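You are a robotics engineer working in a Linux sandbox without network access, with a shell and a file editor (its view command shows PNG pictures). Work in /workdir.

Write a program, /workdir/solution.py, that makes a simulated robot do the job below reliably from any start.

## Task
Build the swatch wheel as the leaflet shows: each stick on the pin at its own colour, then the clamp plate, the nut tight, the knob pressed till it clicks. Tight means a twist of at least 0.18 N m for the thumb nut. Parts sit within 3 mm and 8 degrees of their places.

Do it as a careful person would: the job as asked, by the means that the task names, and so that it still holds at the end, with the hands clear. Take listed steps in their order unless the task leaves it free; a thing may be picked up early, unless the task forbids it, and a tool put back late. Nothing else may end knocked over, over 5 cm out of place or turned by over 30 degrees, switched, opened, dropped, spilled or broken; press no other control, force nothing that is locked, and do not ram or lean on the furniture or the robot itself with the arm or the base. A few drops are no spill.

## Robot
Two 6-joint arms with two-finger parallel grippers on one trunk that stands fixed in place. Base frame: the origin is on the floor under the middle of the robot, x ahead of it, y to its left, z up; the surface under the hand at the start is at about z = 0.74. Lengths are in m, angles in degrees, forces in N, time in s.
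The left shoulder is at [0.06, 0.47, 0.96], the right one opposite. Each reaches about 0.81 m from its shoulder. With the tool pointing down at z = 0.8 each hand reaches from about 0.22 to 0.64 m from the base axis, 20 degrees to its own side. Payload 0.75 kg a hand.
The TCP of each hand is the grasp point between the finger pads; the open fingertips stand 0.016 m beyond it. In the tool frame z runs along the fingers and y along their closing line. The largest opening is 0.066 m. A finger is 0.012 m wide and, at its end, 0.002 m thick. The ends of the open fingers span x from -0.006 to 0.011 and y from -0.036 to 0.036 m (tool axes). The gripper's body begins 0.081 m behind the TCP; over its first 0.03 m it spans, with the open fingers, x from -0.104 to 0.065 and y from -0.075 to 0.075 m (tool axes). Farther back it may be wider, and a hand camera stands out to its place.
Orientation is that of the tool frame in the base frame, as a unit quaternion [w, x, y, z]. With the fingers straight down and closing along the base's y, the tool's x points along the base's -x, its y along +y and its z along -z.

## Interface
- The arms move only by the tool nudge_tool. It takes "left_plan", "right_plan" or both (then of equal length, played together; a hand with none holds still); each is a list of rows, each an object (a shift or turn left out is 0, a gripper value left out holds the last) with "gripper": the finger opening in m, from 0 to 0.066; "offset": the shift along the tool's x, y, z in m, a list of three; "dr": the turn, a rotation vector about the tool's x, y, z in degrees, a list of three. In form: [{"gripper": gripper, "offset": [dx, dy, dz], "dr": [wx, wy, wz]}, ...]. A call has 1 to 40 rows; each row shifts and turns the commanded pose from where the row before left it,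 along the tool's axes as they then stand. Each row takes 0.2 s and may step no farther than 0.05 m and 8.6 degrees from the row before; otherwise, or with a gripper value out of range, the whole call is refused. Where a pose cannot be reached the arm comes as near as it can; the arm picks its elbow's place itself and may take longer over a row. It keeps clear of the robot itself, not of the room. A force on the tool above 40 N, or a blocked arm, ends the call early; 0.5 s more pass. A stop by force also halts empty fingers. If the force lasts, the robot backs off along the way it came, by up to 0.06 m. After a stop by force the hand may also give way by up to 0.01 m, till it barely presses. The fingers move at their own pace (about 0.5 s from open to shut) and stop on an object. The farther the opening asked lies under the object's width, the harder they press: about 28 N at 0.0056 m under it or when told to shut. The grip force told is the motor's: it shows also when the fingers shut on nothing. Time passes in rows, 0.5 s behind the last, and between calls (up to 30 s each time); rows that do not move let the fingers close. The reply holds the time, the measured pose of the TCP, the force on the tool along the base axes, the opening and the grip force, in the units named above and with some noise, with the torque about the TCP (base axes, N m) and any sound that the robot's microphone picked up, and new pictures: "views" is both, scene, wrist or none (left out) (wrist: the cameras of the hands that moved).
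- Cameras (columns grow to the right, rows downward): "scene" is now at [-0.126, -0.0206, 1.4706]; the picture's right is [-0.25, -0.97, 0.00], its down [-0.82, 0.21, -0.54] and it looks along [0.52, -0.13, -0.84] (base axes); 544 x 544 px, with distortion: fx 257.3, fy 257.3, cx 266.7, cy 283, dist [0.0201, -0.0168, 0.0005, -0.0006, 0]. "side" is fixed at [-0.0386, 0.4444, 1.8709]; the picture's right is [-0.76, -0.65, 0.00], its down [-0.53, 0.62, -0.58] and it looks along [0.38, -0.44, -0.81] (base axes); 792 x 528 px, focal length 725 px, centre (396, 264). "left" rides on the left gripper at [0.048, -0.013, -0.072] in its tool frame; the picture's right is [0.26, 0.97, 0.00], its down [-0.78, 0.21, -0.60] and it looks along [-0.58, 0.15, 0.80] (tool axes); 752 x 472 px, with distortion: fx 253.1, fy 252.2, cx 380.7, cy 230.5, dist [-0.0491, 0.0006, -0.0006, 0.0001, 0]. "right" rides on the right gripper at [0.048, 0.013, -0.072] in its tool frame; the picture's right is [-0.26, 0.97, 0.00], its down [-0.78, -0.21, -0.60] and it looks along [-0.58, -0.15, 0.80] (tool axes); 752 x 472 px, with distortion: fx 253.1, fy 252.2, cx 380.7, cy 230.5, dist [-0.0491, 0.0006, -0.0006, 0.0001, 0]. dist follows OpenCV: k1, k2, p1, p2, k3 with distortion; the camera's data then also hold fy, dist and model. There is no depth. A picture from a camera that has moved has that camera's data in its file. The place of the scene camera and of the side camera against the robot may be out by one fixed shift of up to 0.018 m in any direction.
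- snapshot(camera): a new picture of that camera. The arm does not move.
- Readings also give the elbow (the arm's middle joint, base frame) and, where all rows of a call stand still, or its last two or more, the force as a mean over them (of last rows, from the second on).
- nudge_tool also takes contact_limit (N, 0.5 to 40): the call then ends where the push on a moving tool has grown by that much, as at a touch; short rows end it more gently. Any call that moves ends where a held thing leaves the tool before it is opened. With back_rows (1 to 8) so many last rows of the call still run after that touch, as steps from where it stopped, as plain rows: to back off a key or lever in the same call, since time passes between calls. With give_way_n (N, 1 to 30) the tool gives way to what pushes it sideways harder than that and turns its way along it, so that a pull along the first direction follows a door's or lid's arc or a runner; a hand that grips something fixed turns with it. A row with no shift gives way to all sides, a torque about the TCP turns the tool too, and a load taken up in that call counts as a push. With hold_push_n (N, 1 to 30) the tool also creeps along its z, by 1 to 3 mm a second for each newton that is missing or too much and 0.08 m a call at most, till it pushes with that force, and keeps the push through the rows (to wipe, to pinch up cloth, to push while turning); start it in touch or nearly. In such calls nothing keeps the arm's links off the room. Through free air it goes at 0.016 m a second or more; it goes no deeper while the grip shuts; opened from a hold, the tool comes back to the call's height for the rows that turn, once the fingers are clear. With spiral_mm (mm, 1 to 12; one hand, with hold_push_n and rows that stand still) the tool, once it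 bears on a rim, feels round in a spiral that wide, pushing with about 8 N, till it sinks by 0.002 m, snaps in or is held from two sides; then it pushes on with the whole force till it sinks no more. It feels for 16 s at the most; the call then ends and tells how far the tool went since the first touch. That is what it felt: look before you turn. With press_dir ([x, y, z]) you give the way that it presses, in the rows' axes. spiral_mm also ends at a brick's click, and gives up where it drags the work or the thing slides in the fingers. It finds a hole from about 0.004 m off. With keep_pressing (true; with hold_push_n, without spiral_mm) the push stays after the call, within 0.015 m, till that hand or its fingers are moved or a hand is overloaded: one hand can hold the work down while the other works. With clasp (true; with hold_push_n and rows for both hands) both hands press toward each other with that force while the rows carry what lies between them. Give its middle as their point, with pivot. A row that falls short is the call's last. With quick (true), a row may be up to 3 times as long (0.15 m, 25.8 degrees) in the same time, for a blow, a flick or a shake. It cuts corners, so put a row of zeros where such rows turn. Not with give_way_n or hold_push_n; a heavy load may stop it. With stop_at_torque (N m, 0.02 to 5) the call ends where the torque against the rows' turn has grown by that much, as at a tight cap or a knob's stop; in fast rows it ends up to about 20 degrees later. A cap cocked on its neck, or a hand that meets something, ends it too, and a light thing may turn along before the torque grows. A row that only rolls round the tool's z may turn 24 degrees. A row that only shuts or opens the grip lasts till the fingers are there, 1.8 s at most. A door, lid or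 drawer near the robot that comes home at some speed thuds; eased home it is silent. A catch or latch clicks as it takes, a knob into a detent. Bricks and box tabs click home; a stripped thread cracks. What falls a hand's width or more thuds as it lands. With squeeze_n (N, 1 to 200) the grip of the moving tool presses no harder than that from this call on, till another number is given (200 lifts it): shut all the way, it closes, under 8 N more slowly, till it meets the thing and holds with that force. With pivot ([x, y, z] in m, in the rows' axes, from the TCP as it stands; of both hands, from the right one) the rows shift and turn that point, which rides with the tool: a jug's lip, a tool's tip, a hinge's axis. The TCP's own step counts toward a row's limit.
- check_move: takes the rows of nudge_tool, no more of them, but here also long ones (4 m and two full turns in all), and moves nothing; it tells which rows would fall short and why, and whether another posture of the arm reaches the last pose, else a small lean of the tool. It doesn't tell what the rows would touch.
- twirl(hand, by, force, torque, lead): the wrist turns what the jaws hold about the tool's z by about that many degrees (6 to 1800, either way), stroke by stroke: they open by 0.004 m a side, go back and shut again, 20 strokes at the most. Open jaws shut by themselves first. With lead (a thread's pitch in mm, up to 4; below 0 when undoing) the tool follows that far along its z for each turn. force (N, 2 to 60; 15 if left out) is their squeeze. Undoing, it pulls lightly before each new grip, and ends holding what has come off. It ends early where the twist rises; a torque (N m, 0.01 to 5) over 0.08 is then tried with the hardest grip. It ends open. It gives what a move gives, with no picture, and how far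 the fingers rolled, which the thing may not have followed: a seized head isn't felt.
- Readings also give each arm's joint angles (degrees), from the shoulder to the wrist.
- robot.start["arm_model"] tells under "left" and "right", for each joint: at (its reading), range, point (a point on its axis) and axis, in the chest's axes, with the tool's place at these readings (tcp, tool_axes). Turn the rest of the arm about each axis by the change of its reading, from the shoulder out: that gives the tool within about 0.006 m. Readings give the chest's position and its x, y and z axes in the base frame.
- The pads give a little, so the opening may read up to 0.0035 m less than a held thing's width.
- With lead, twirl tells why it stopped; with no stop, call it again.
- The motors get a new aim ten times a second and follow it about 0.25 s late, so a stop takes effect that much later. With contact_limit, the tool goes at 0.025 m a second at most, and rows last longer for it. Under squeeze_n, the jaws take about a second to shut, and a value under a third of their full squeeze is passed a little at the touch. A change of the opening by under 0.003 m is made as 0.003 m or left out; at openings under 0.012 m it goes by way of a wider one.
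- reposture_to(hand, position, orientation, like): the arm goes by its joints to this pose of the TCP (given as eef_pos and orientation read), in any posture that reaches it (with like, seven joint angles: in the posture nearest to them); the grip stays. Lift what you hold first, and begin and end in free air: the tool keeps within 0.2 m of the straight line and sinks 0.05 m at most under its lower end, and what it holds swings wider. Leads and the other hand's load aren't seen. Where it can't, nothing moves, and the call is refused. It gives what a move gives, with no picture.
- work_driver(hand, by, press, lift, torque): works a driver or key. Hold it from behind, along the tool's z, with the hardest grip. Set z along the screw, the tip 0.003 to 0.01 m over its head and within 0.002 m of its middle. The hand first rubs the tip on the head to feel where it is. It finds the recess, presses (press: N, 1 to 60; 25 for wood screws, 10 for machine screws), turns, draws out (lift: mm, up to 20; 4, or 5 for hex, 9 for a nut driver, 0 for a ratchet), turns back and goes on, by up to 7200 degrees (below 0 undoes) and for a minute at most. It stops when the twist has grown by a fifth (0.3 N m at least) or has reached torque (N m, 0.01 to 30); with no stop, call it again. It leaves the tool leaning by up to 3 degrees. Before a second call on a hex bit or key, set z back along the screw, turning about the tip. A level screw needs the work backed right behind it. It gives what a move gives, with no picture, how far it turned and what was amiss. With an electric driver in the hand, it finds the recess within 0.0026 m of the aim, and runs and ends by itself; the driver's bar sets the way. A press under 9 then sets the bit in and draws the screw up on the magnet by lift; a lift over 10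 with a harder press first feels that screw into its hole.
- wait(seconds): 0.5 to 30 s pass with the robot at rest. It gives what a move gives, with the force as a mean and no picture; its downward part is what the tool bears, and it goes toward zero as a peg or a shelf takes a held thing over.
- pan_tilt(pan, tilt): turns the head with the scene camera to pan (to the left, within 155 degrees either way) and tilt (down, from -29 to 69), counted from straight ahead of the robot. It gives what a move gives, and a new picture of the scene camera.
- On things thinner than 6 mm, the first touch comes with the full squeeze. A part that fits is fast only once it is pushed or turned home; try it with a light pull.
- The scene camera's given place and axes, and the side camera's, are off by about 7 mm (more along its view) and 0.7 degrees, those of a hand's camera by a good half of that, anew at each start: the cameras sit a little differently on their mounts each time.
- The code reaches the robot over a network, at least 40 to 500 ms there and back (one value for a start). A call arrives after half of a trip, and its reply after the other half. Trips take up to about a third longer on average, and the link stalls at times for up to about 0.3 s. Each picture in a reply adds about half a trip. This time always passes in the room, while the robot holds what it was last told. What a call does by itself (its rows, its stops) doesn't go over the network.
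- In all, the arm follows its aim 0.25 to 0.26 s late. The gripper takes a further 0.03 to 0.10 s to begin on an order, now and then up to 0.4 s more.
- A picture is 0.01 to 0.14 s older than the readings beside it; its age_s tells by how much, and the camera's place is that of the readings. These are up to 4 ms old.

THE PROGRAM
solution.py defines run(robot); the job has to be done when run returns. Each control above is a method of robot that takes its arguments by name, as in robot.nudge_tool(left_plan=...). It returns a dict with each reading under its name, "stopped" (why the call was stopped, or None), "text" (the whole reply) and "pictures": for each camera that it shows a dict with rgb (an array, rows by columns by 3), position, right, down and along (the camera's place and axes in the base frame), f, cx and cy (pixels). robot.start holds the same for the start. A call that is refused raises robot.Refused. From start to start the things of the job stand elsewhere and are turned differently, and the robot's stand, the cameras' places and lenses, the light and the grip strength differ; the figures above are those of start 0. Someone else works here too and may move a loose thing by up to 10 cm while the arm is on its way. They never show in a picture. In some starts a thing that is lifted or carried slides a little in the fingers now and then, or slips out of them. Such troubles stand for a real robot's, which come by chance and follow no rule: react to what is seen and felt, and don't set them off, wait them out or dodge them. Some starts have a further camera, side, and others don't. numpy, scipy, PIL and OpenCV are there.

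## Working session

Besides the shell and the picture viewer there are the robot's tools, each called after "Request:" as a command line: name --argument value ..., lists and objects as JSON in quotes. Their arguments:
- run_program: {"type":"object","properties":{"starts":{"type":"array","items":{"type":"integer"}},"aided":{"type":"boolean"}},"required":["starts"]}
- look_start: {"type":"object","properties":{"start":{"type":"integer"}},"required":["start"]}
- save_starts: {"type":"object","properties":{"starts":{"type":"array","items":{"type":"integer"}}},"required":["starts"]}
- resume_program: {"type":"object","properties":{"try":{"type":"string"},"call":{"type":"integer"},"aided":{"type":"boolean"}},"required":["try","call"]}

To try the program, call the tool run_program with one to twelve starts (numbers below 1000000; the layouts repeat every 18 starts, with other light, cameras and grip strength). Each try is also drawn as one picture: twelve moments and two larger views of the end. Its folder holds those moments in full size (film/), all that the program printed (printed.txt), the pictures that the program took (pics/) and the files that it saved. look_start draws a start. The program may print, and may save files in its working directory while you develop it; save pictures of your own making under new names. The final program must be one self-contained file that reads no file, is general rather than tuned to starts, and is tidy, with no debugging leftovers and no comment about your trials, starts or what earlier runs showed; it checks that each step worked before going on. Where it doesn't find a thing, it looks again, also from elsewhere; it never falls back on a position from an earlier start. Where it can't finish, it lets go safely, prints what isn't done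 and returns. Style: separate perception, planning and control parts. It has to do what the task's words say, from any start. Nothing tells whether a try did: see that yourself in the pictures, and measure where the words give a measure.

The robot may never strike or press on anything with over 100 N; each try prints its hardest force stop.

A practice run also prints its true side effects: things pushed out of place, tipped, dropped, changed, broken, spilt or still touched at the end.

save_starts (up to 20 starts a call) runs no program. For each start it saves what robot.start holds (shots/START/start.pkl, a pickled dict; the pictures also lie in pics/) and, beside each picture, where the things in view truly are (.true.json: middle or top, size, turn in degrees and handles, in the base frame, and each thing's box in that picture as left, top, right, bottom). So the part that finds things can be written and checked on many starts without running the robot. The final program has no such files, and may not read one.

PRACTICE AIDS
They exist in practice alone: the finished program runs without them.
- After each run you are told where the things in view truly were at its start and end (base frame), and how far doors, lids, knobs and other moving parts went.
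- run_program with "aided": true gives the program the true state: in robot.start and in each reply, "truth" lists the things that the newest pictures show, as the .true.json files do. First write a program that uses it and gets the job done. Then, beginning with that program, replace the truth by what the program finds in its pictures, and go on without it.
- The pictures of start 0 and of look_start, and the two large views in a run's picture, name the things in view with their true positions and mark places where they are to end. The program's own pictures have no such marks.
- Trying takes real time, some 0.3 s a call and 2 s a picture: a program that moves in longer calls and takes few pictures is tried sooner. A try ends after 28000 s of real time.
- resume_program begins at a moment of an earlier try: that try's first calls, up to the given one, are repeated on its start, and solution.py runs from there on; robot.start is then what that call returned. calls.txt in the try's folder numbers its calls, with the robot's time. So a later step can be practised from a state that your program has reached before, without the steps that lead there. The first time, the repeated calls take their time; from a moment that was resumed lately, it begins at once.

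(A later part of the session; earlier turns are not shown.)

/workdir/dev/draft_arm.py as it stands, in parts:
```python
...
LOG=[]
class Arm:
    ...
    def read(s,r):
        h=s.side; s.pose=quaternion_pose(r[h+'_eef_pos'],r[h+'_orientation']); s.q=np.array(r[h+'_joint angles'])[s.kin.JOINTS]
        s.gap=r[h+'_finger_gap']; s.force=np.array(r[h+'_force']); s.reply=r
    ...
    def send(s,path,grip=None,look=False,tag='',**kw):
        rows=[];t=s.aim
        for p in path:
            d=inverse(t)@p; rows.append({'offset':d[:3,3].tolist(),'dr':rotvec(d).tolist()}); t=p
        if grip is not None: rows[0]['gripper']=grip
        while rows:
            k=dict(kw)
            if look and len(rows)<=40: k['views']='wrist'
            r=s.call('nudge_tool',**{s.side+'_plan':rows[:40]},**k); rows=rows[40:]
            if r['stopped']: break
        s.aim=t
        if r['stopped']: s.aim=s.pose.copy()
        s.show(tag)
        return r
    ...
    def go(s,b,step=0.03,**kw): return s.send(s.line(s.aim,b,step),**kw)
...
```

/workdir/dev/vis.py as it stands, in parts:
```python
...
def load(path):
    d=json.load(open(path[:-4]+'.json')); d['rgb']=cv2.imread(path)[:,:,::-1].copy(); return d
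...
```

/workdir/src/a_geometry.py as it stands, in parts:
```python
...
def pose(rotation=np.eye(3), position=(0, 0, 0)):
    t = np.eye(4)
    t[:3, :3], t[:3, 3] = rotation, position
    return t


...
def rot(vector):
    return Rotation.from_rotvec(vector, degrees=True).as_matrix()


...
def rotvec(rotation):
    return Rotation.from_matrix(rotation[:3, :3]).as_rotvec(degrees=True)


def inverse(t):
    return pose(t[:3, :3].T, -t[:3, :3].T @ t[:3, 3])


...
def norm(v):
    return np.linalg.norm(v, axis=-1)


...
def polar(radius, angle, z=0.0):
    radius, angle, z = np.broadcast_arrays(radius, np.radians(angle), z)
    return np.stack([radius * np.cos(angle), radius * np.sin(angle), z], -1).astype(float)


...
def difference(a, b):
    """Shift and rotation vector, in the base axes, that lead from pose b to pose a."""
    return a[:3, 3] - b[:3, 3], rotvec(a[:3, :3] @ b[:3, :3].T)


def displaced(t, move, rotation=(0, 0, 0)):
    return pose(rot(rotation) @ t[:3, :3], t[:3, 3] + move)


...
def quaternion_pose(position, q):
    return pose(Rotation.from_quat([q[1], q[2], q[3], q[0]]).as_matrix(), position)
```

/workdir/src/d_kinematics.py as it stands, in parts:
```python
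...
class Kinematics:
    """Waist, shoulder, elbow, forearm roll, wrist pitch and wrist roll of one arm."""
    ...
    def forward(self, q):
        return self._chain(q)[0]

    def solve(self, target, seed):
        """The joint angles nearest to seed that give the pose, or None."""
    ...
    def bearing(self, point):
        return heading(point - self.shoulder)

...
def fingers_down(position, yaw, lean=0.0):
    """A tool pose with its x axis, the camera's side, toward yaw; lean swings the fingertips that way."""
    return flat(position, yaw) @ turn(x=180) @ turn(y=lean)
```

View /workdir/v/a.png

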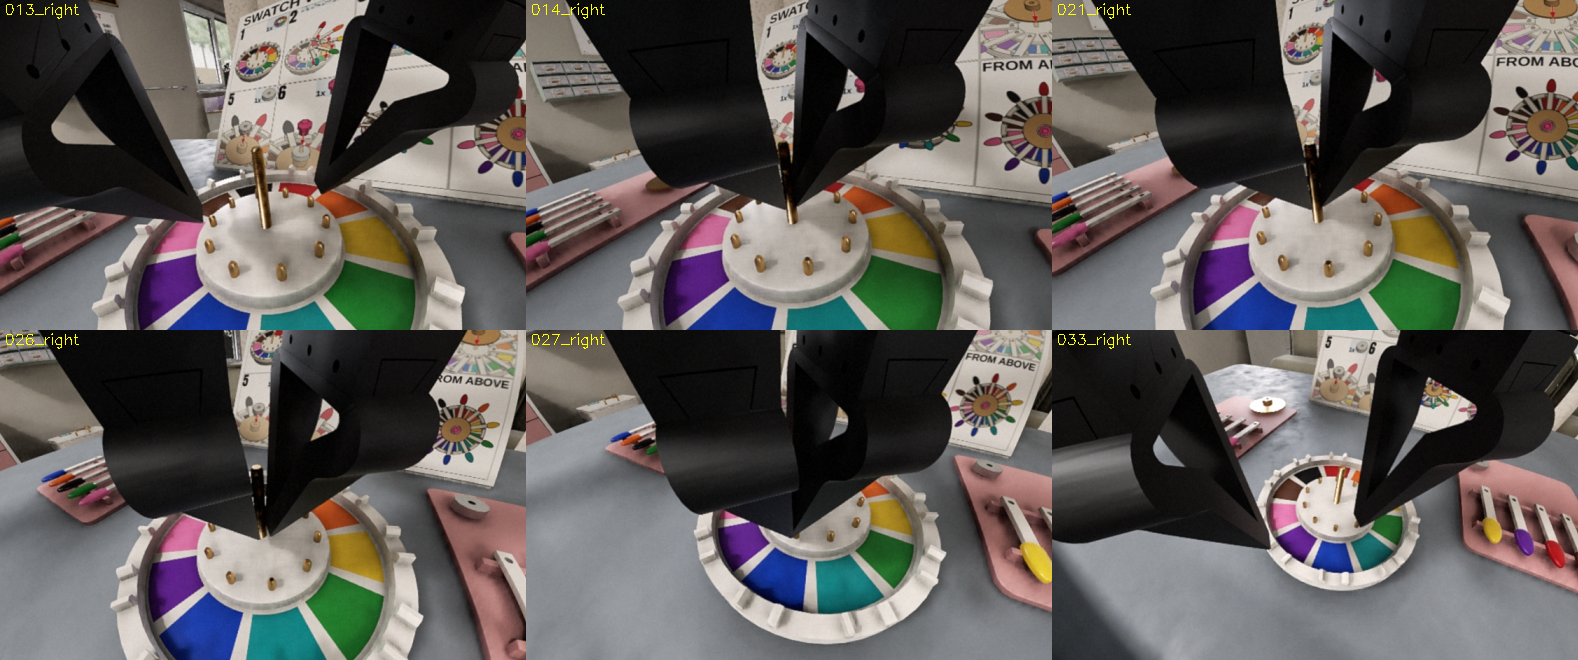

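View /workdir/runs/004_start4/pics/034_side.png

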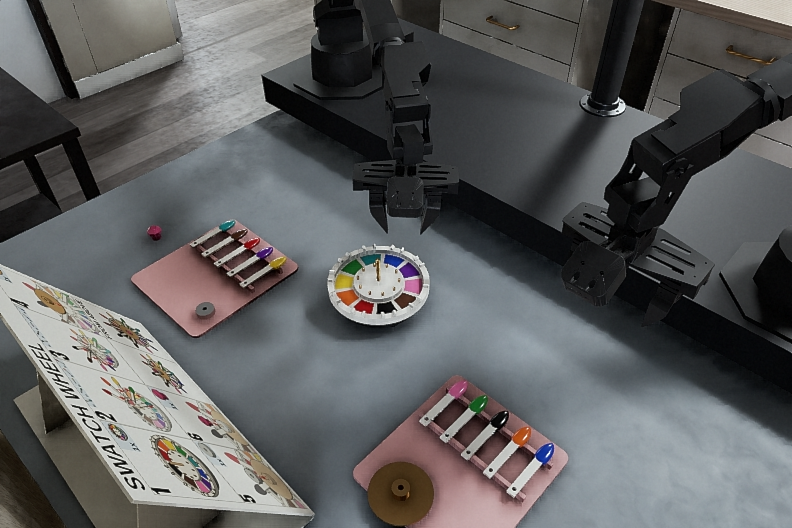

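```bash
cd /workdir; cat > dev/e4.py <<'EOF'
def run(robot):
    try:
        L,R=Arm(robot,'left'),Arm(robot,'right'); R.show=lambda t:None
        L.go(fingers_down([0.36,0.32,0.95],180))
        T=fingers_down([0.34,0,0.82],120); R.go(T)
        rng=np.random.default_rng(0); sg=np.array([1,1,1,1,-1,1.])
        S=np.array([0.35,2.5,1.0,0.8,0.65,0.55])
        profs={'lin2 m1':(1.0,[1,1,.5,0]),'lin4 m1':(1.0,[1,1,.75,.5,.25,0]),'one m.6':(0.6,[1,1,0]),'lin3 m2':(2.0,[1,1,.66,.33,0]),'lin2 m.5':(0.5,[1,1,.5,0]),'lin8 m1':(1.0,[1,1]+list(np.linspace(1,0,9)[1:]))}
        for name,(m,ks) in profs.items():
            out=[]
            for i in range(8):
                aim=displaced(T,rng.uniform(-1,1,3)*0.002*(i>2)); qa=R.kin.solve(aim,R.q)
                mg=m*np.array([0.5,0.6,1,0.6,1.2,1])
                path=[R.kin.forward(qa-sg*(S+mg))]+[R.kin.forward(qa-sg*mg*k) for k in ks[1:]]
                path.insert(1,path[0])
                R.send(path); out.append(np.r_[difference(R.pose,aim)[0]*1e3,qa-R.q])
            out=np.array(out); print(name,'mean',np.round(out.mean(0),2),'\n    std',np.round(out.std(0),2))
        # tangential and radial creep steps
        b=R.kin.bearing(T[:3,3]); 
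        for nm,j,st in(('waist',0,0.04),('shoulder',1,0.06),('elbow',2,0.08),('pitch',4,-0.1)):
            qa=R.kin.solve(R.aim,R.q); p0=R.pose; o=[]
            for i in range(14):
                qa[j]+=st; R.send([R.kin.forward(qa)]); d=(R.pose[:3,3]-p0[:3,3])*1e3; o.append([d@polar(1,b),d@polar(1,b+90),d[2]])
            print(nm); print(np.round(np.array(o).T,1))
    finally:
        pickle.dump(LOG,open('log.pkl','wb'))
EOF
cat src/a_geometry.py src/d_kinematics.py dev/draft_arm.py dev/e4.py > solution.py
```

```text
(no output)
```

Request:
run_program --starts '[4]'

```text
start 4: the program crashed; ended at 45 s after 27 calls; force stops 0; side effects: none; picture: runs/005_start4/film.png
truly, at the start (base frame, m): swatch wheel base middle [0.57, -0.015, 0.784], turned -88.0 degrees; swatch stick middle [0.508, -0.256, 0.759], turned -179.0 degrees; swatch stick middle [0.496, 0.295, 0.759], turned 180.0 degrees; swatch stick middle [0.507, -0.186, 0.759], turned -179.0 degrees; swatch stick middle [0.496, 0.225, 0.759], turned 180.0 degrees; swatch stick middle [0.509, -0.326, 0.759], turned -179.0 degrees; swatch stick middle [0.496, 0.33, 0.759], turned 180.0 degrees; swatch stick middle [0.507, -0.221, 0.759], turned -179.0 degrees; swatch stick middle [0.496, 0.19, 0.759], turned 180.0 degrees; swatch stick middle [0.508, -0.291, 0.759], turned -179.0 degrees; swatch stick middle [0.496, 0.26, 0.759], turned 180.0 degrees; clamp plate middle [0.627, 0.232, 0.756], turned 88.0 degrees; thumb nut middle [0.62, -0.188, 0.752], turned -152.0 degrees; gem knob middle [0.576, -0.41, 0.752], turned -26.0 degrees; left swatch board middle [0.545, 0.26, 0.748], turned -90.0 degrees; right swatch board middle [0.557, -0.256, 0.748], turned -89.0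 degrees
truly, at the end (base frame, m): swatch wheel base middle [0.57, -0.015, 0.784], turned -88.0 degrees; swatch stick middle [0.508, -0.256, 0.759], turned -179.0 degrees; swatch stick middle [0.496, 0.295, 0.759], turned 180.0 degrees; swatch stick middle [0.507, -0.186, 0.759], turned -179.0 degrees; swatch stick middle [0.496, 0.225, 0.759], turned 180.0 degrees; swatch stick middle [0.509, -0.326, 0.759], turned -179.0 degrees; swatch stick middle [0.496, 0.33, 0.759], turned 180.0 degrees; swatch stick middle [0.507, -0.221, 0.759], turned -179.0 degrees; swatch stick middle [0.496, 0.19, 0.759], turned 180.0 degrees; swatch stick middle [0.508, -0.291, 0.759], turned -179.0 degrees; swatch stick middle [0.496, 0.26, 0.759], turned 180.0 degrees; clamp plate middle [0.627, 0.232, 0.756], turned 88.0 degrees; thumb nut middle [0.62, -0.188, 0.752], turned -152.0 degrees; gem knob middle [0.576, -0.41, 0.752], turned -26.0 degrees; left swatch board middle [0.545, 0.26, 0.748], turned -90.0 degrees; right swatch board middle [0.557, -0.256, 0.748], turned -89.0 degrees
1  pos [359.7 317.2 946.1] aim-q [-0.2 -1.1  0.6 -0.3 -0.6 -0.3] q [ 26.8   0.6 111.6   0.3  68.9  26.8] F [ 9.  -4.4  0.2] gap 0.0659 0.0  []
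lin2 m1 mean [ 3.95  1.78  7.    0.13  0.12  1.21  0.34 -0.85  0.19] 
    std [0.36 0.43 0.67 0.08 0.12 0.22 0.1  0.19 0.08]
lin4 m1 mean [ 3.48  0.54  5.91  0.14  0.32  0.6   0.33 -0.5   0.08] 
    std [0.61 0.42 0.84 0.1  0.13 0.23 0.15 0.21 0.14]
one m.6 mean [ 3.54  1.04  4.85  0.15  0.03  0.94  0.3  -0.64  0.11] 
    std [0.69 0.97 1.28 0.1  0.18 0.43 0.12 0.35 0.1 ]
Traceback (most recent call last):
  File "solution.py", line 229, in run
    R.send(path); out.append(np.r_[difference(R.pose,aim)[0]*1e3,qa-R.q])
    ~~~~~~^^^^^^
  File "solution.py", line 192, in send
    r=s.call('nudge_tool',**{s.side+'_plan':rows[:40]},**k); rows=rows[40:]
  File "solution.py", line 181, in call
    r=getattr(s.robot,name)(**kw); LOG.append((name,kw,r,s.aim))
Refused: row 1 steps farther than a row can; nothing moved
```

```bash
cd /workdir; python3 - <<'EOF'
s=open('dev/draft_arm.py').read()
s=s.replace("""            d=inverse(t)@p; rows.append({'offset':d[:3,3].tolist(),'dr':rotvec(d).tolist()}); t=p
""","""            m,w=difference(p,t); n=int(max(1,np.ceil(norm(m)/0.048),np.ceil(norm(w)/8.4)))
            for k in range(n):
                u=displaced(t,m/n,w/n) if k<n-1 else p; d=inverse(t)@u; rows.append({'offset':d[:3,3].tolist(),'dr':rotvec(d).tolist()}); t=u
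""")
open('dev/draft_arm.py','w').write(s)
s=open('dev/e4.py').read()
s=s.replace("'lin2 m1':(1.0,[1,1,.5,0]),'lin4 m1':(1.0,[1,1,.75,.5,.25,0]),'one m.6':(0.6,[1,1,0]),","'lin8 m.5':(0.5,[1,1]+list(np.linspace(1,0,9)[1:])),'lin16 m.5':(0.5,[1,1]+list(np.linspace(1,0,17)[1:])),")
open('dev/e4.py','w').write(s)
EOF
cat src/a_geometry.py src/d_kinematics.py dev/draft_arm.py dev/e4.py > solution.py
```

```text
(no output)
```

Request:
run_program --starts '[4]' --aided true

```text
start 4: the program ran to its end; ended at 159 s after 98 calls; force stops 0; side effects: none; picture: runs/006_start4/film.png
truly, at the start (base frame, m): swatch wheel base middle [0.57, -0.015, 0.784], turned -88.0 degrees; swatch stick middle [0.508, -0.256, 0.759], turned -179.0 degrees; swatch stick middle [0.496, 0.295, 0.759], turned 180.0 degrees; swatch stick middle [0.507, -0.186, 0.759], turned -179.0 degrees; swatch stick middle [0.496, 0.225, 0.759], turned 180.0 degrees; swatch stick middle [0.509, -0.326, 0.759], turned -179.0 degrees; swatch stick middle [0.496, 0.33, 0.759], turned 180.0 degrees; swatch stick middle [0.507, -0.221, 0.759], turned -179.0 degrees; swatch stick middle [0.496, 0.19, 0.759], turned 180.0 degrees; swatch stick middle [0.508, -0.291, 0.759], turned -179.0 degrees; swatch stick middle [0.496, 0.26, 0.759], turned 180.0 degrees; clamp plate middle [0.627, 0.232, 0.756], turned 88.0 degrees; thumb nut middle [0.62, -0.188, 0.752], turned -152.0 degrees; gem knob middle [0.576, -0.41, 0.752], turned -26.0 degrees; left swatch board middle [0.545, 0.26, 0.748], turned -90.0 degrees; right swatch board middle [0.557, -0.256, 0.748], turned -89.0 degrees
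truly, at the end (base frame, m): swatch wheel base middle [0.57, -0.015, 0.784], turned -88.0 degrees; swatch stick middle [0.508, -0.256, 0.759], turned -179.0 degrees; swatch stick middle [0.496, 0.295, 0.759], turned 180.0 degrees; swatch stick middle [0.507, -0.186, 0.759], turned -179.0 degrees; swatch stick middle [0.496, 0.225, 0.759], turned 180.0 degrees; swatch stick middle [0.509, -0.326, 0.759], turned -179.0 degrees; swatch stick middle [0.496, 0.33, 0.759], turned 180.0 degrees; swatch stick middle [0.507, -0.221, 0.759], turned -179.0 degrees; swatch stick middle [0.496, 0.19, 0.759], turned 180.0 degrees; swatch stick middle [0.508, -0.291, 0.759], turned -179.0 degrees; swatch stick middle [0.496, 0.26, 0.759], turned 180.0 degrees; clamp plate middle [0.627, 0.232, 0.756], turned 88.0 degrees; thumb nut middle [0.62, -0.188, 0.752], turned -152.0 degrees; gem knob middle [0.576, -0.41, 0.752], turned -26.0 degrees; left swatch board middle [0.545, 0.26, 0.748], turned -90.0 degrees; right swatch board middle [0.557, -0.256, 0.748], turned -89.0 degrees
1  pos [359.7 317.1 946.2] aim-q [-0.3 -1.1  0.6 -0.3 -0.6 -0.4] q [ 26.9   0.6 111.6   0.3  68.9  26.9] F [ 9.  -4.4  0.2] gap 0.0659 0.0  []
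lin8 m.5 mean [ 4.29  1.88  4.08  0.19 -0.17  1.15  0.25 -0.52  0.24] 
    std [0.45 0.74 1.2  0.06 0.23 0.22 0.14 0.09 0.18]
lin16 m.5 mean [ 3.16  0.79  5.05  0.16  0.07  0.85  0.18 -0.67  0.53] 
    std [0.95 0.87 1.72 0.09 0.4  0.47 0.12 0.16 0.11]
lin3 m2 mean [ 1.69 -0.6   9.21  0.09  1.03 -0.11  0.18 -0.47  0.5 ] 
    std [0.52 0.61 0.54 0.06 0.13 0.31 0.1  0.19 0.13]
lin2 m.5 mean [ 0.73 -1.04  6.99  0.03  1.12 -0.73  0.18  0.11  0.48] 
    std [0.49 0.7  1.26 0.09 0.13 0.26 0.12 0.22 0.13]
lin8 m1 mean [ 0.47 -1.97  8.3   0.1   1.26 -0.71  0.16 -0.22  0.58] 
    std [0.59 0.7  1.04 0.05 0.15 0.26 0.12 0.18 0.11]
waist
[[-0.2 -0.2 -0.2 -0.2 -0.2 -0.2 -0.1 -0.  -0.2 -0.2 -0.2 -0.1 -0.1 -0.2]
 [ 0.5  0.9  1.4  1.9  1.9  1.9  2.1  2.6  2.9  2.9  3.3  3.9  4.3  4.2]
 [-0.9 -0.9 -0.7 -0.7 -0.7 -0.7 -0.8 -0.8 -0.9 -0.9 -0.9 -0.9 -0.9 -2. ]]
shoulder
[[ 0.   0.1 -1.  -0.9 -0.9 -1.4 -1.2 -0.6 -0.6 -0.8 -0.9 -2.1 -2.1 -2.1]
 [ 0.   0.3  0.7  0.7  0.7  0.9  0.9  0.9  0.9  0.8  1.2  1.1  1.2  1.2]
 [-0.1 -0.4 -0.7 -0.7 -0.7 -1.9 -1.9 -2.8 -2.8 -3.5 -3.6 -6.  -6.3 -6.3]]
elbow
[[ 0.   0.3 -1.4 -1.  -0.9 -1.7 -1.7 -1.9 -1.9 -4.1 -4.2 -4.2 -4.2 -4.6]
 [ 0.  -0.1 -0.  -0.  -0.1  0.1 -0.2  0.   0.  -0.1 -0.3 -0.3 -0.3 -0.1]
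 [ 0.  -0.2 -2.4 -2.5 -2.5 -4.  -4.  -4.1 -4.2 -7.  -7.1 -7.1 -7.1 -7.4]]
pitch
[[ 0.   0.  -0.1 -0.1  0.1 -0.  -0.  -0.   1.3  1.4  1.4  1.4  1.4  2.2]
 [ 0.   0.   0.   0.   0.5  0.4  0.4  0.4  0.8  0.7  0.7  0.7  0.7  0.7]
 [ 0.   0.   0.   0.  -0.2 -0.2 -0.2 -0.2 -0.3 -0.4 -0.4 -0.4 -0.4 -3. ]]
```

```bash
cd /workdir; cat src/a_geometry.py src/d_kinematics.py > v/g.py; python3 - <<'EOF'
exec(open('/workdir/v/g.py').read())
import pickle
np.set_printoptions(precision=2, suppress=True, linewidth=170)
s=pickle.load(open('/workdir/shots/4/start.pkl','rb')); K=Kinematics(s,'right')
for run in('005_start4','006_start4'):
  L=pickle.load(open(f'/workdir/runs/{run}/log.pkl','rb'))
  for i in range(1,min(43,len(L)-1)):
    n,kw,r,_=L[i]; aim=L[i+1][3]
    p=quaternion_pose(r['right_eef_pos'],r['right_orientation']); q=np.array(r['right_joint angles'])[K.JOINTS]
    el=np.array(r['right_elbow'])-K.shoulder; q1=np.degrees(np.arctan2(np.hypot(*el[:2]),el[2]))-11.31
    m,w=difference(p,aim); b=K.bearing(aim[:3,3]); m=rot([0,0,-b])@m*1e3
    if run=='006_start4' or i<14: print(i,len(kw['right_plan']),round(r['clock']-L[i-1][2]['clock'],1),m,rot([0,0,-b])@w,K.solve(aim,q)-q,round(q1-q[1],2),r['right_force'])
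EOF
```

```text
1 12 3.0 [-0.54 -3.    3.1 ] [-0.12  0.23  0.25] [ 0.29  0.18  0.27  0.14 -0.67  0.42] -0.08 [-7.6, -12.7, -0.2]
2 5 1.6 [ 3.15 -3.13  6.7 ] [-0.45 -0.35  0.25] [ 0.19  0.08  1.17  0.34 -0.87  0.32] -0.18 [1.2, 2.1, 4.2]
3 5 1.6 [ 3.41 -2.39  7.  ] [-0.22 -0.35  0.1 ] [ 0.19  0.08  1.37  0.24 -0.97  0.22] -0.02 [1.9, 1.3, 3.2]
4 5 1.6 [ 3.95 -3.12  7.8 ] [-0.22 -0.46  0.1 ] [ 0.19 -0.02  1.57  0.24 -1.17  0.22] -0.12 [1.3, 2.4, 2.9]
5 5 1.6 [ 3.2  -2.35  6.39] [-0.33 -0.58  0.16] [ 0.1   0.21  0.87  0.34 -0.6   0.14] -0.03 [1.9, 2.1, 3.7]
6 5 1.6 [ 3.37 -2.37  6.68] [-0.34 -0.35  0.25] [ 0.06  0.11  1.11  0.44 -0.84  0.1 ] -0.09 [1.6, 2.7, 3.1]
7 5 1.6 [ 3.92 -2.21  7.73] [-0.34 -0.58  0.1 ] [ 0.19  0.11  1.4   0.24 -1.03  0.12] -0.03 [1.7, 1.8, 3.2]
8 5 1.6 [ 3.43 -2.62  7.79] [-0.34 -0.58  0.25] [ 0.15  0.38  0.96  0.34 -0.66  0.28] -0.05 [1.8, 2.6, 2.9]
9 5 1.6 [ 4.04 -1.68  5.91] [-0.57 -0.46  0.25] [-0.04 -0.    1.22  0.54 -0.64  0.1 ] -0.19 [2.8, 2.8, 3.2]
10 7 2.0 [ 2.99 -2.29  7.  ] [-0.57 -0.47 -0.  ] [-0.01  0.28  0.87  0.64 -0.67 -0.18] -0.08 [1.3, 2.2, 3.2]
11 7 2.0 [ 1.66 -2.39  4.1 ] [-0.34 -0.23  0.1 ] [ 0.09  0.18  0.47  0.44 -0.37  0.02] -0.06 [-5.7, -10.9, 0.3]
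12 7 2.2 [ 1.81 -1.48  5.8 ] [-0.34 -0.58 -0.  ] [-0.01  0.48  0.17  0.34 -0.07 -0.08] 0.02 [-2.1, -4.4, 1.8]
13 7 2.0 [ 2.16 -3.62  5.26] [-0.34 -0.12 -0.  ] [ 0.22  0.07  0.96  0.34 -0.85  0.15] -0.18 [-0.1, 0.3, 2.7]
1 12 3.1 [-1.62 -2.36  2.7 ] [-0.12  0.23  0.41] [ 0.19  0.38 -0.23  0.14 -0.37  0.52] -0.04 [-7.2, -11.9, 0.5]
2 11 2.8 [ 2.92 -3.73  6.2 ] [-0.34 -0.46 -0.  ] [ 0.29  0.28  0.77  0.34 -0.57  0.12] 0.04 [1.8, 2.9, 4.2]
3 11 2.8 [ 3.12 -2.1   4.5 ] [-0.45 -0.46 -0.  ] [ 0.09 -0.02  0.87  0.44 -0.47 -0.08] -0.04 [2.4, 2.1, 3.0]
4 11 2.8 [ 3.29 -2.58  5.2 ] [-0.22 -0.46 -0.  ] [ 0.19 -0.02  1.07  0.24 -0.67  0.12] -0.04 [0.2, 0.5, 2.6]
5 11 2.8 [ 3.61 -2.45  4.19] [-0.11 -0.46 -0.  ] [ 0.2  -0.19  1.17  0.24 -0.5   0.14] 0.03 [-0.1, -1.5, 3.2]
6 11 2.8 [ 3.66 -3.25  3.38] [ 0.01 -0.34  0.25] [ 0.26 -0.29  1.21  0.04 -0.64  0.5 ] 0.01 [1.0, 1.8, 2.3]
7 11 2.9 [ 5.01 -2.49  3.93] [-0.22 -0.69  0.16] [ 0.19 -0.29  1.4   0.14 -0.43  0.32] -0.02 [1.8, 2.0, 3.2]
8 11 2.7 [ 4.25 -2.82  3.19] [-0.45 -0.58  0.41] [ 0.15 -0.32  1.26  0.44 -0.46  0.38] -0.19 [2.0, 2.9, 2.8]
9 11 2.9 [ 4.67 -2.35  2.01] [-0.22 -0.46  0.25] [ 0.16 -0.5   1.42  0.14 -0.44  0.4 ] -0.08 [3.4, 4.2, 2.7]
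10 19 4.4 [ 4.28 -2.69  3.  ] [-0.23 -0.23  0.41] [ 0.19 -0.62  1.77  0.24 -0.97  0.42] -0.07 [1.8, 2.9, 2.9]
11 19 4.4 [ 3.22 -2.86  2.4 ] [-0.23 -0.12  0.41] [ 0.19 -0.42  1.37  0.14 -0.77  0.52] -0.07 [3.0, 3.9, 2.9]
12 19 4.4 [ 3.27 -2.94  4.8 ] [-0.11 -0.57  0.41] [ 0.29 -0.02  0.87  0.04 -0.37  0.62] -0.07 [0.7, 0.5, 2.8]
13 19 4.4 [ 2.28 -2.26  4.46] [-0.11 -0.23  0.41] [ 0.12 -0.03  0.86  0.14 -0.65  0.55] -0.04 [2.4, 3.1, 3.2]
14 19 4.4 [ 2.58 -1.91  5.56] [-0.34 -0.46  0.41] [-0.02  0.16  0.79  0.44 -0.57  0.31] -0.12 [2.8, 2.9, 2.6]
15 19 4.4 [ 0.66 -1.67  5.21] [-0.11 -0.    0.41] [ 0.16  0.33  0.42  0.24 -0.68  0.49] -0.03 [-2.3, -2.3, 1.3]
16 19 4.4 [ 1.04 -2.43  7.33] [-0.11 -0.35  0.51] [ 0.22  0.53  0.35  0.04 -0.71  0.66] -0.11 [0.7, 0.3, 2.9]
17 19 4.4 [ 1.04 -1.75  7.61] [-0.11 -0.23  0.67] [ 0.09  0.61  0.4   0.14 -0.64  0.63] -0.01 [2.3, 3.6, 3.7]
18 7 2.0 [ 0.92 -1.55 10.  ] [-0.22 -0.35  0.51] [ 0.09  0.88  0.27  0.24 -0.77  0.42] -0.01 [1.7, 3.0, 3.1]
19 7 2.0 [ 0.9  -1.91  9.5 ] [-0.11 -0.46  0.41] [ 0.09  0.88  0.17  0.24 -0.57  0.42] -0.06 [1.3, 1.0, 2.8]
20 7 2.0 [ 0.59 -1.97  8.9 ] [-0.11 -0.46  0.25] [ 0.19  0.98 -0.03  0.14 -0.47  0.42] 0.04 [1.4, 3.0, 2.9]
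21 7 2.0 [ 0.13 -1.81  8.59] [-0.1  -0.57  0.41] [ 0.13  1.15 -0.4   0.04 -0.27  0.56] -0.08 [2.2, 2.4, 2.6]
22 7 2.0 [ 0.3  -2.25  9.04] [-0.34 -0.58  0.67] [ 0.06  1.03 -0.2   0.34 -0.35  0.59] -0.18 [1.6, 2.6, 3.8]
23 7 1.9 [ 1.16 -1.15 10.01] [-0.11 -0.46  0.41] [ 0.02  0.91  0.27  0.24 -0.7   0.35] -0.03 [1.3, 1.8, 3.7]
24 7 2.0 [-1.06 -1.09  8.54] [-0.11 -0.46  0.41] [-0.01  1.24 -0.61  0.14 -0.25  0.43] -0.09 [-1.9, -3.7, 1.8]
25 7 2.1 [-0.12 -2.37  9.09] [ 0.01 -0.46  0.67] [ 0.16  1.17 -0.35  0.04 -0.33  0.79] 0.05 [2.3, 1.7, 3.6]
26 5 1.5 [-0.95 -1.15  6.4 ] [-0.22 -0.35  0.57] [-0.01  0.98 -0.53  0.24 -0.17  0.52] -0.17 [-5.3, -7.9, 0.9]
27 5 1.6 [-0.4  -1.87  6.8 ] [-0.11 -0.46  0.67] [ 0.09  0.98 -0.53  0.14  0.03  0.72] -0.16 [-3.2, -4.7, 1.6]
28 5 1.6 [-0.52 -1.47  7.3 ] [-0.34 -0.58  0.67] [-0.01  1.18 -0.73  0.34  0.13  0.42] -0.02 [-0.2, -2.4, 3.3]
29 5 1.9 [ 0.35 -0.04  6.66] [-0.22 -0.69  0.51] [-0.1   1.02 -0.73  0.14  0.29  0.43] -0.12 [-0.2, -1.4, 2.1]
30 5 1.6 [-1.57 -0.75  5.26] [-0.11 -0.35  0.41] [-0.03  1.17 -1.26  0.14  0.47  0.41] -0.12 [-1.7, -2.5, 1.0]
31 5 1.6 [-0.15 -1.22  9.38] [ 0.01 -0.69  0.41] [ 0.15  1.41 -0.78 -0.06  0.05  0.49] -0.0 [2.2, 2.1, 3.6]
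32 5 1.6 [ 0.12 -0.73  8.34] [-0.34 -0.58  0.51] [-0.06  1.12 -0.37  0.34 -0.18  0.27] -0.09 [2.1, 2.4, 3.0]
33 5 1.6 [-1.01 -2.06  5.77] [-0.11 -0.46  0.51] [ 0.16  1.11 -0.91  0.14  0.29  0.6 ] -0.03 [0.8, 0.9, 2.7]
34 11 2.8 [-0.21 -1.41  7.3 ] [-0.11 -0.46  0.51] [ 0.09  1.08 -0.53  0.14  0.03  0.52] -0.11 [-2.5, -3.7, 2.0]
35 11 2.8 [-0.54 -1.83  8.7 ] [-0.22 -0.35  0.51] [ 0.09  1.08 -0.23  0.24 -0.47  0.52] -0.04 [1.5, 3.4, 4.1]
36 11 2.8 [-2.37 -1.3   6.2 ] [-0.23 -0.12  0.51] [ 0.09  1.08 -0.93  0.14 -0.07  0.52] -0.09 [-6.7, -11.5, 1.0]
37 11 2.8 [-0.88 -1.39  9.18] [-0.34 -0.35  0.57] [ 0.07  1.22 -0.46  0.34 -0.48  0.5 ] 0.07 [1.9, 2.6, 3.5]
38 11 2.8 [-1.59 -1.68  7.94] [-0.11 -0.34  0.67] [ 0.11  1.32 -0.89  0.04 -0.05  0.74] -0.02 [-3.8, -8.0, 2.5]
39 11 2.8 [-1.4  -0.93  9.64] [-0.34 -0.35  0.57] [ 0.01  1.39 -0.74  0.34 -0.27  0.44] -0.12 [2.1, 2.6, 2.7]
40 11 2.8 [-1.64 -1.64  8.88] [ 0.01 -0.34  0.67] [ 0.2   1.38 -0.78  0.04 -0.23  0.73] 0.04 [-1.9, -4.6, 1.1]
41 11 2.8 [-3.01 -1.12  8.53] [-0.11 -0.12  0.57] [ 0.12  1.49 -1.08  0.04 -0.23  0.65] -0.1 [-5.9, -10.3, 1.5]
42 1 0.8 [-3.18 -1.02  7.63] [ 0.   -0.11  0.53] [ 0.06  1.39 -1.08  0.04 -0.33  0.65] 0.04 [-5.4, -10.3, 1.2]
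```

```bash
cd /workdir && ls -la . src dev runs && cat src/a_geometry.py src/d_kinematics.py
```

```text
.:
total 48
drwxr-xr-x  9 agent agent 4096 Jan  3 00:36 .
drwxr-xr-x 22 root  root  4096 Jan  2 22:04 ..
drwxr-xr-x  2 agent agent 4096 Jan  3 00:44 dev
drwxr-xr-x  2 agent agent 4096 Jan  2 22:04 pics
drwxr-xr-x  7 agent agent 4096 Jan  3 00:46 runs
drwxr-xr-x 20 agent agent 4096 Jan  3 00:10 shots
-rw-r--r--  1 agent agent 9931 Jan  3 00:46 solution.py
drwxr-xr-x  2 agent agent 4096 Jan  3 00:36 src
drwxr-xr-x  3 agent agent 4096 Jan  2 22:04 start0
drwxr-xr-x  2 agent agent 4096 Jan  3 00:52 v

dev:
total 72
drwxr-xr-x 2 agent agent 4096 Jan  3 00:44 .
drwxr-xr-x 9 agent agent 4096 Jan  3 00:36 ..
-rw-r--r-- 1 agent agent 2614 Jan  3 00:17 base.py
-rw-r--r-- 1 agent agent 2739 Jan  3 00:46 draft_arm.py
-rw-r--r-- 1 agent agent 1484 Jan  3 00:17 e1.py
-rw-r--r-- 1 agent agent 1794 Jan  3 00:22 e2.py
-rw-r--r-- 1 agent agent 1572 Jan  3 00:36 e3.py
-rw-r--r-- 1 agent agent 1619 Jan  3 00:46 e4.py
-rw-r--r-- 1 agent agent 1098 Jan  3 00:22 kin.py
-rw-r--r-- 1 agent agent  826 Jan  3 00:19 mont.py
-rw-r--r-- 1 agent agent  548 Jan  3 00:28 t1.py
-rw-r--r-- 1 agent agent 4638 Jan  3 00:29 t2.py
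-rw-r--r-- 1 agent agent 1296 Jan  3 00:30 t3.py
-rw-r--r-- 1 agent agent 3475 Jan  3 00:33 t4.py
-rw-r--r-- 1 agent agent  681 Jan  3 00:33 t5.py
-rw-r--r-- 1 agent agent  713 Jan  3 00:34 t6.py
-rw-r--r-- 1 agent agent 1711 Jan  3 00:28 vis.py

runs:
total 28
drwxr-xr-x 7 agent agent 4096 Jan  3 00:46 .
drwxr-xr-x 9 agent agent 4096 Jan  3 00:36 ..
drwxr-xr-x 4 agent agent 4096 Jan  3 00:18 002_start0
drwxr-xr-x 4 agent agent 4096 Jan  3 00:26 003_start0
drwxr-xr-x 4 agent agent 4096 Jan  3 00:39 004_start4
drwxr-xr-x 4 agent agent 4096 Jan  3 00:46 005_start4
drwxr-xr-x 4 agent agent 4096 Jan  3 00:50 006_start4

src:
total 16
drwxr-xr-x 2 agent agent 4096 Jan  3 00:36 .
drwxr-xr-x 9 agent agent 4096 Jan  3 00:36 ..
-rw-r--r-- 1 agent agent 2286 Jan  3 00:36 a_geometry.py
-rw-r--r-- 1 agent agent 3287 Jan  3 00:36 d_kinematics.py
import cv2
import numpy as np
from scipy.spatial.transform import Rotation

MM = 0.001
UP = np.array([0.0, 0.0, 1.0])


# ======================================================================================
# Geometry: poses are 4 x 4 matrices, lengths in metres, angles in degrees
# ======================================================================================

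def pose(rotation=np.eye(3), position=(0, 0, 0)):
    t = np.eye(4)
    t[:3, :3], t[:3, 3] = rotation, position
    return t


def shift(x=0.0, y=0.0, z=0.0):
    return pose(position=(x, y, z))


def rot(vector):
    return Rotation.from_rotvec(vector, degrees=True).as_matrix()


def turn(x=0.0, y=0.0, z=0.0):
    return pose(rot([x, y, z]))


def rotvec(rotation):
    return Rotation.from_matrix(rotation[:3, :3]).as_rotvec(degrees=True)


def inverse(t):
    return pose(t[:3, :3].T, -t[:3, :3].T @ t[:3, 3])


def apply(t, points):
    return np.asarray(points, float) @ t[:3, :3].T + t[:3, 3]


def norm(v):
    return np.linalg.norm(v, axis=-1)


def unit(v):
    return v / np.maximum(norm(v), 1e-12)[..., None]


def wrap(angle):
    return (angle + 180.0) % 360.0 - 180.0


def heading(v):
    return float(np.degrees(np.arctan2(v[1], v[0])))


def polar(radius, angle, z=0.0):
    radius, angle, z = np.broadcast_arrays(radius, np.radians(angle), z)
    return np.stack([radius * np.cos(angle), radius * np.sin(angle), z], -1).astype(float)


def flat(position, yaw=0.0):
    """The pose of a level thing."""
    return pose(rot([0, 0, yaw]), position)


def righting(normal):
    """The smallest rotation that brings a direction upright."""
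    axis = np.cross(normal, UP)
    return rot(unit(axis) * np.degrees(np.arctan2(norm(axis), normal[2])))


def tilt_of(t):
    return float(np.degrees(np.arccos(np.clip(t[2, 2], -1, 1))))


def difference(a, b):
    """Shift and rotation vector, in the base axes, that lead from pose b to pose a."""
    return a[:3, 3] - b[:3, 3], rotvec(a[:3, :3] @ b[:3, :3].T)


def displaced(t, move, rotation=(0, 0, 0)):
    return pose(rot(rotation) @ t[:3, :3], t[:3, 3] + move)


def raised(t, height):
    return displaced(t, UP * height)


def quaternion_pose(position, q):
    return pose(Rotation.from_quat([q[1], q[2], q[3], q[0]]).as_matrix(), position)


# ======================================================================================
# Planning: what an arm can reach, and how
# ======================================================================================

class Kinematics:
    """Waist, shoulder, elbow, forearm roll, wrist pitch and wrist roll of one arm."""

    JOINTS = [0, 1, 3, 4, 5, 6]

    def __init__(self, start, side):
        model = start["arm_model"][side]
        chest = pose(np.array(start["chest axes"]).T, start["chest position"])
        self.home = np.array(model["at"])[self.JOINTS]
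        self.range = np.array(model["range"])[self.JOINTS]
        self.points = apply(chest, model["point"])[self.JOINTS]
        self.axes = unit(np.array(model["axis"])[self.JOINTS] @ chest[:3, :3].T)
        self.tool = chest @ pose(Rotation.from_matrix(np.array(model["tool_axes"]).T).as_matrix(), model["tcp"])
        self.shoulder = self.points[1]

    def _chain(self, q):
        rotations = Rotation.from_rotvec(self.axes * (q - self.home)[:, None], degrees=True).as_matrix()
        t, axes, points = np.eye(4), [], []
        for axis, point, rotation in zip(self.axes, self.points, rotations):
            axes.append(t[:3, :3] @ axis)
            points.append(apply(t, point))
            t = t @ pose(rotation, point - rotation @ point)
        t = t @ self.tool
        return t, np.hstack([np.cross(axes, t[:3, 3] - np.array(points)), axes]).T

    def forward(self, q):
        return self._chain(q)[0]

    def solve(self, target, seed):
        """The joint angles nearest to seed that give the pose, or None."""
        q = np.array(seed, float)
        for _ in range(30):
            t, jacobian = self._chain(q)
            move, rotation = difference(target, t)
            error = np.r_[move, np.radians(rotation)]
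            if np.abs(error).max() < 1e-6:
                return q
            step = np.degrees(np.linalg.solve(jacobian.T @ jacobian + 1e-6 * np.eye(6), jacobian.T @ error))
            q += step * min(1.0, 25.0 / np.abs(step).max())
        return None

    def posture(self, target):
        """The elbow-up posture for a pose, or None."""
        waist = self.bearing(target[:3, 3] - 0.2 * target[:3, 2]) - self.bearing(self.points[5])
        seed = np.array([self.home[0] + waist * np.sign(self.axes[0, 2]), 35.0, 75.0, 0.0, 70.0, 0.0])
        seed[5] = rotvec(inverse(self.forward(seed)) @ target)[2] * np.sign(self.axes[5] @ self.tool[:3, 2])
        q = self.solve(target, seed)
        if q is not None:
            q[5] = wrap(q[5])
        return q

    def bearing(self, point):
        return heading(point - self.shoulder)

    def room(self, target):
        """By how many degrees the posture for a pose stays inside the joints' useful ranges."""
        q = self.posture(target)
        if q is None:
            return -90.0
        low = np.maximum(self.range[:, 0], [-175, -30, 14, -75, 14, -175])
        high = np.minimum(self.range[:, 1], [175, 70, 135, 75, 126, 175])
        return float(min((q - low).min(), (high - q).min()))


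def fingers_down(position, yaw, lean=0.0):
    """A tool pose with its x axis, the camera's side, toward yaw; lean swings the fingertips that way."""
    return flat(position, yaw) @ turn(x=180) @ turn(y=lean)
```

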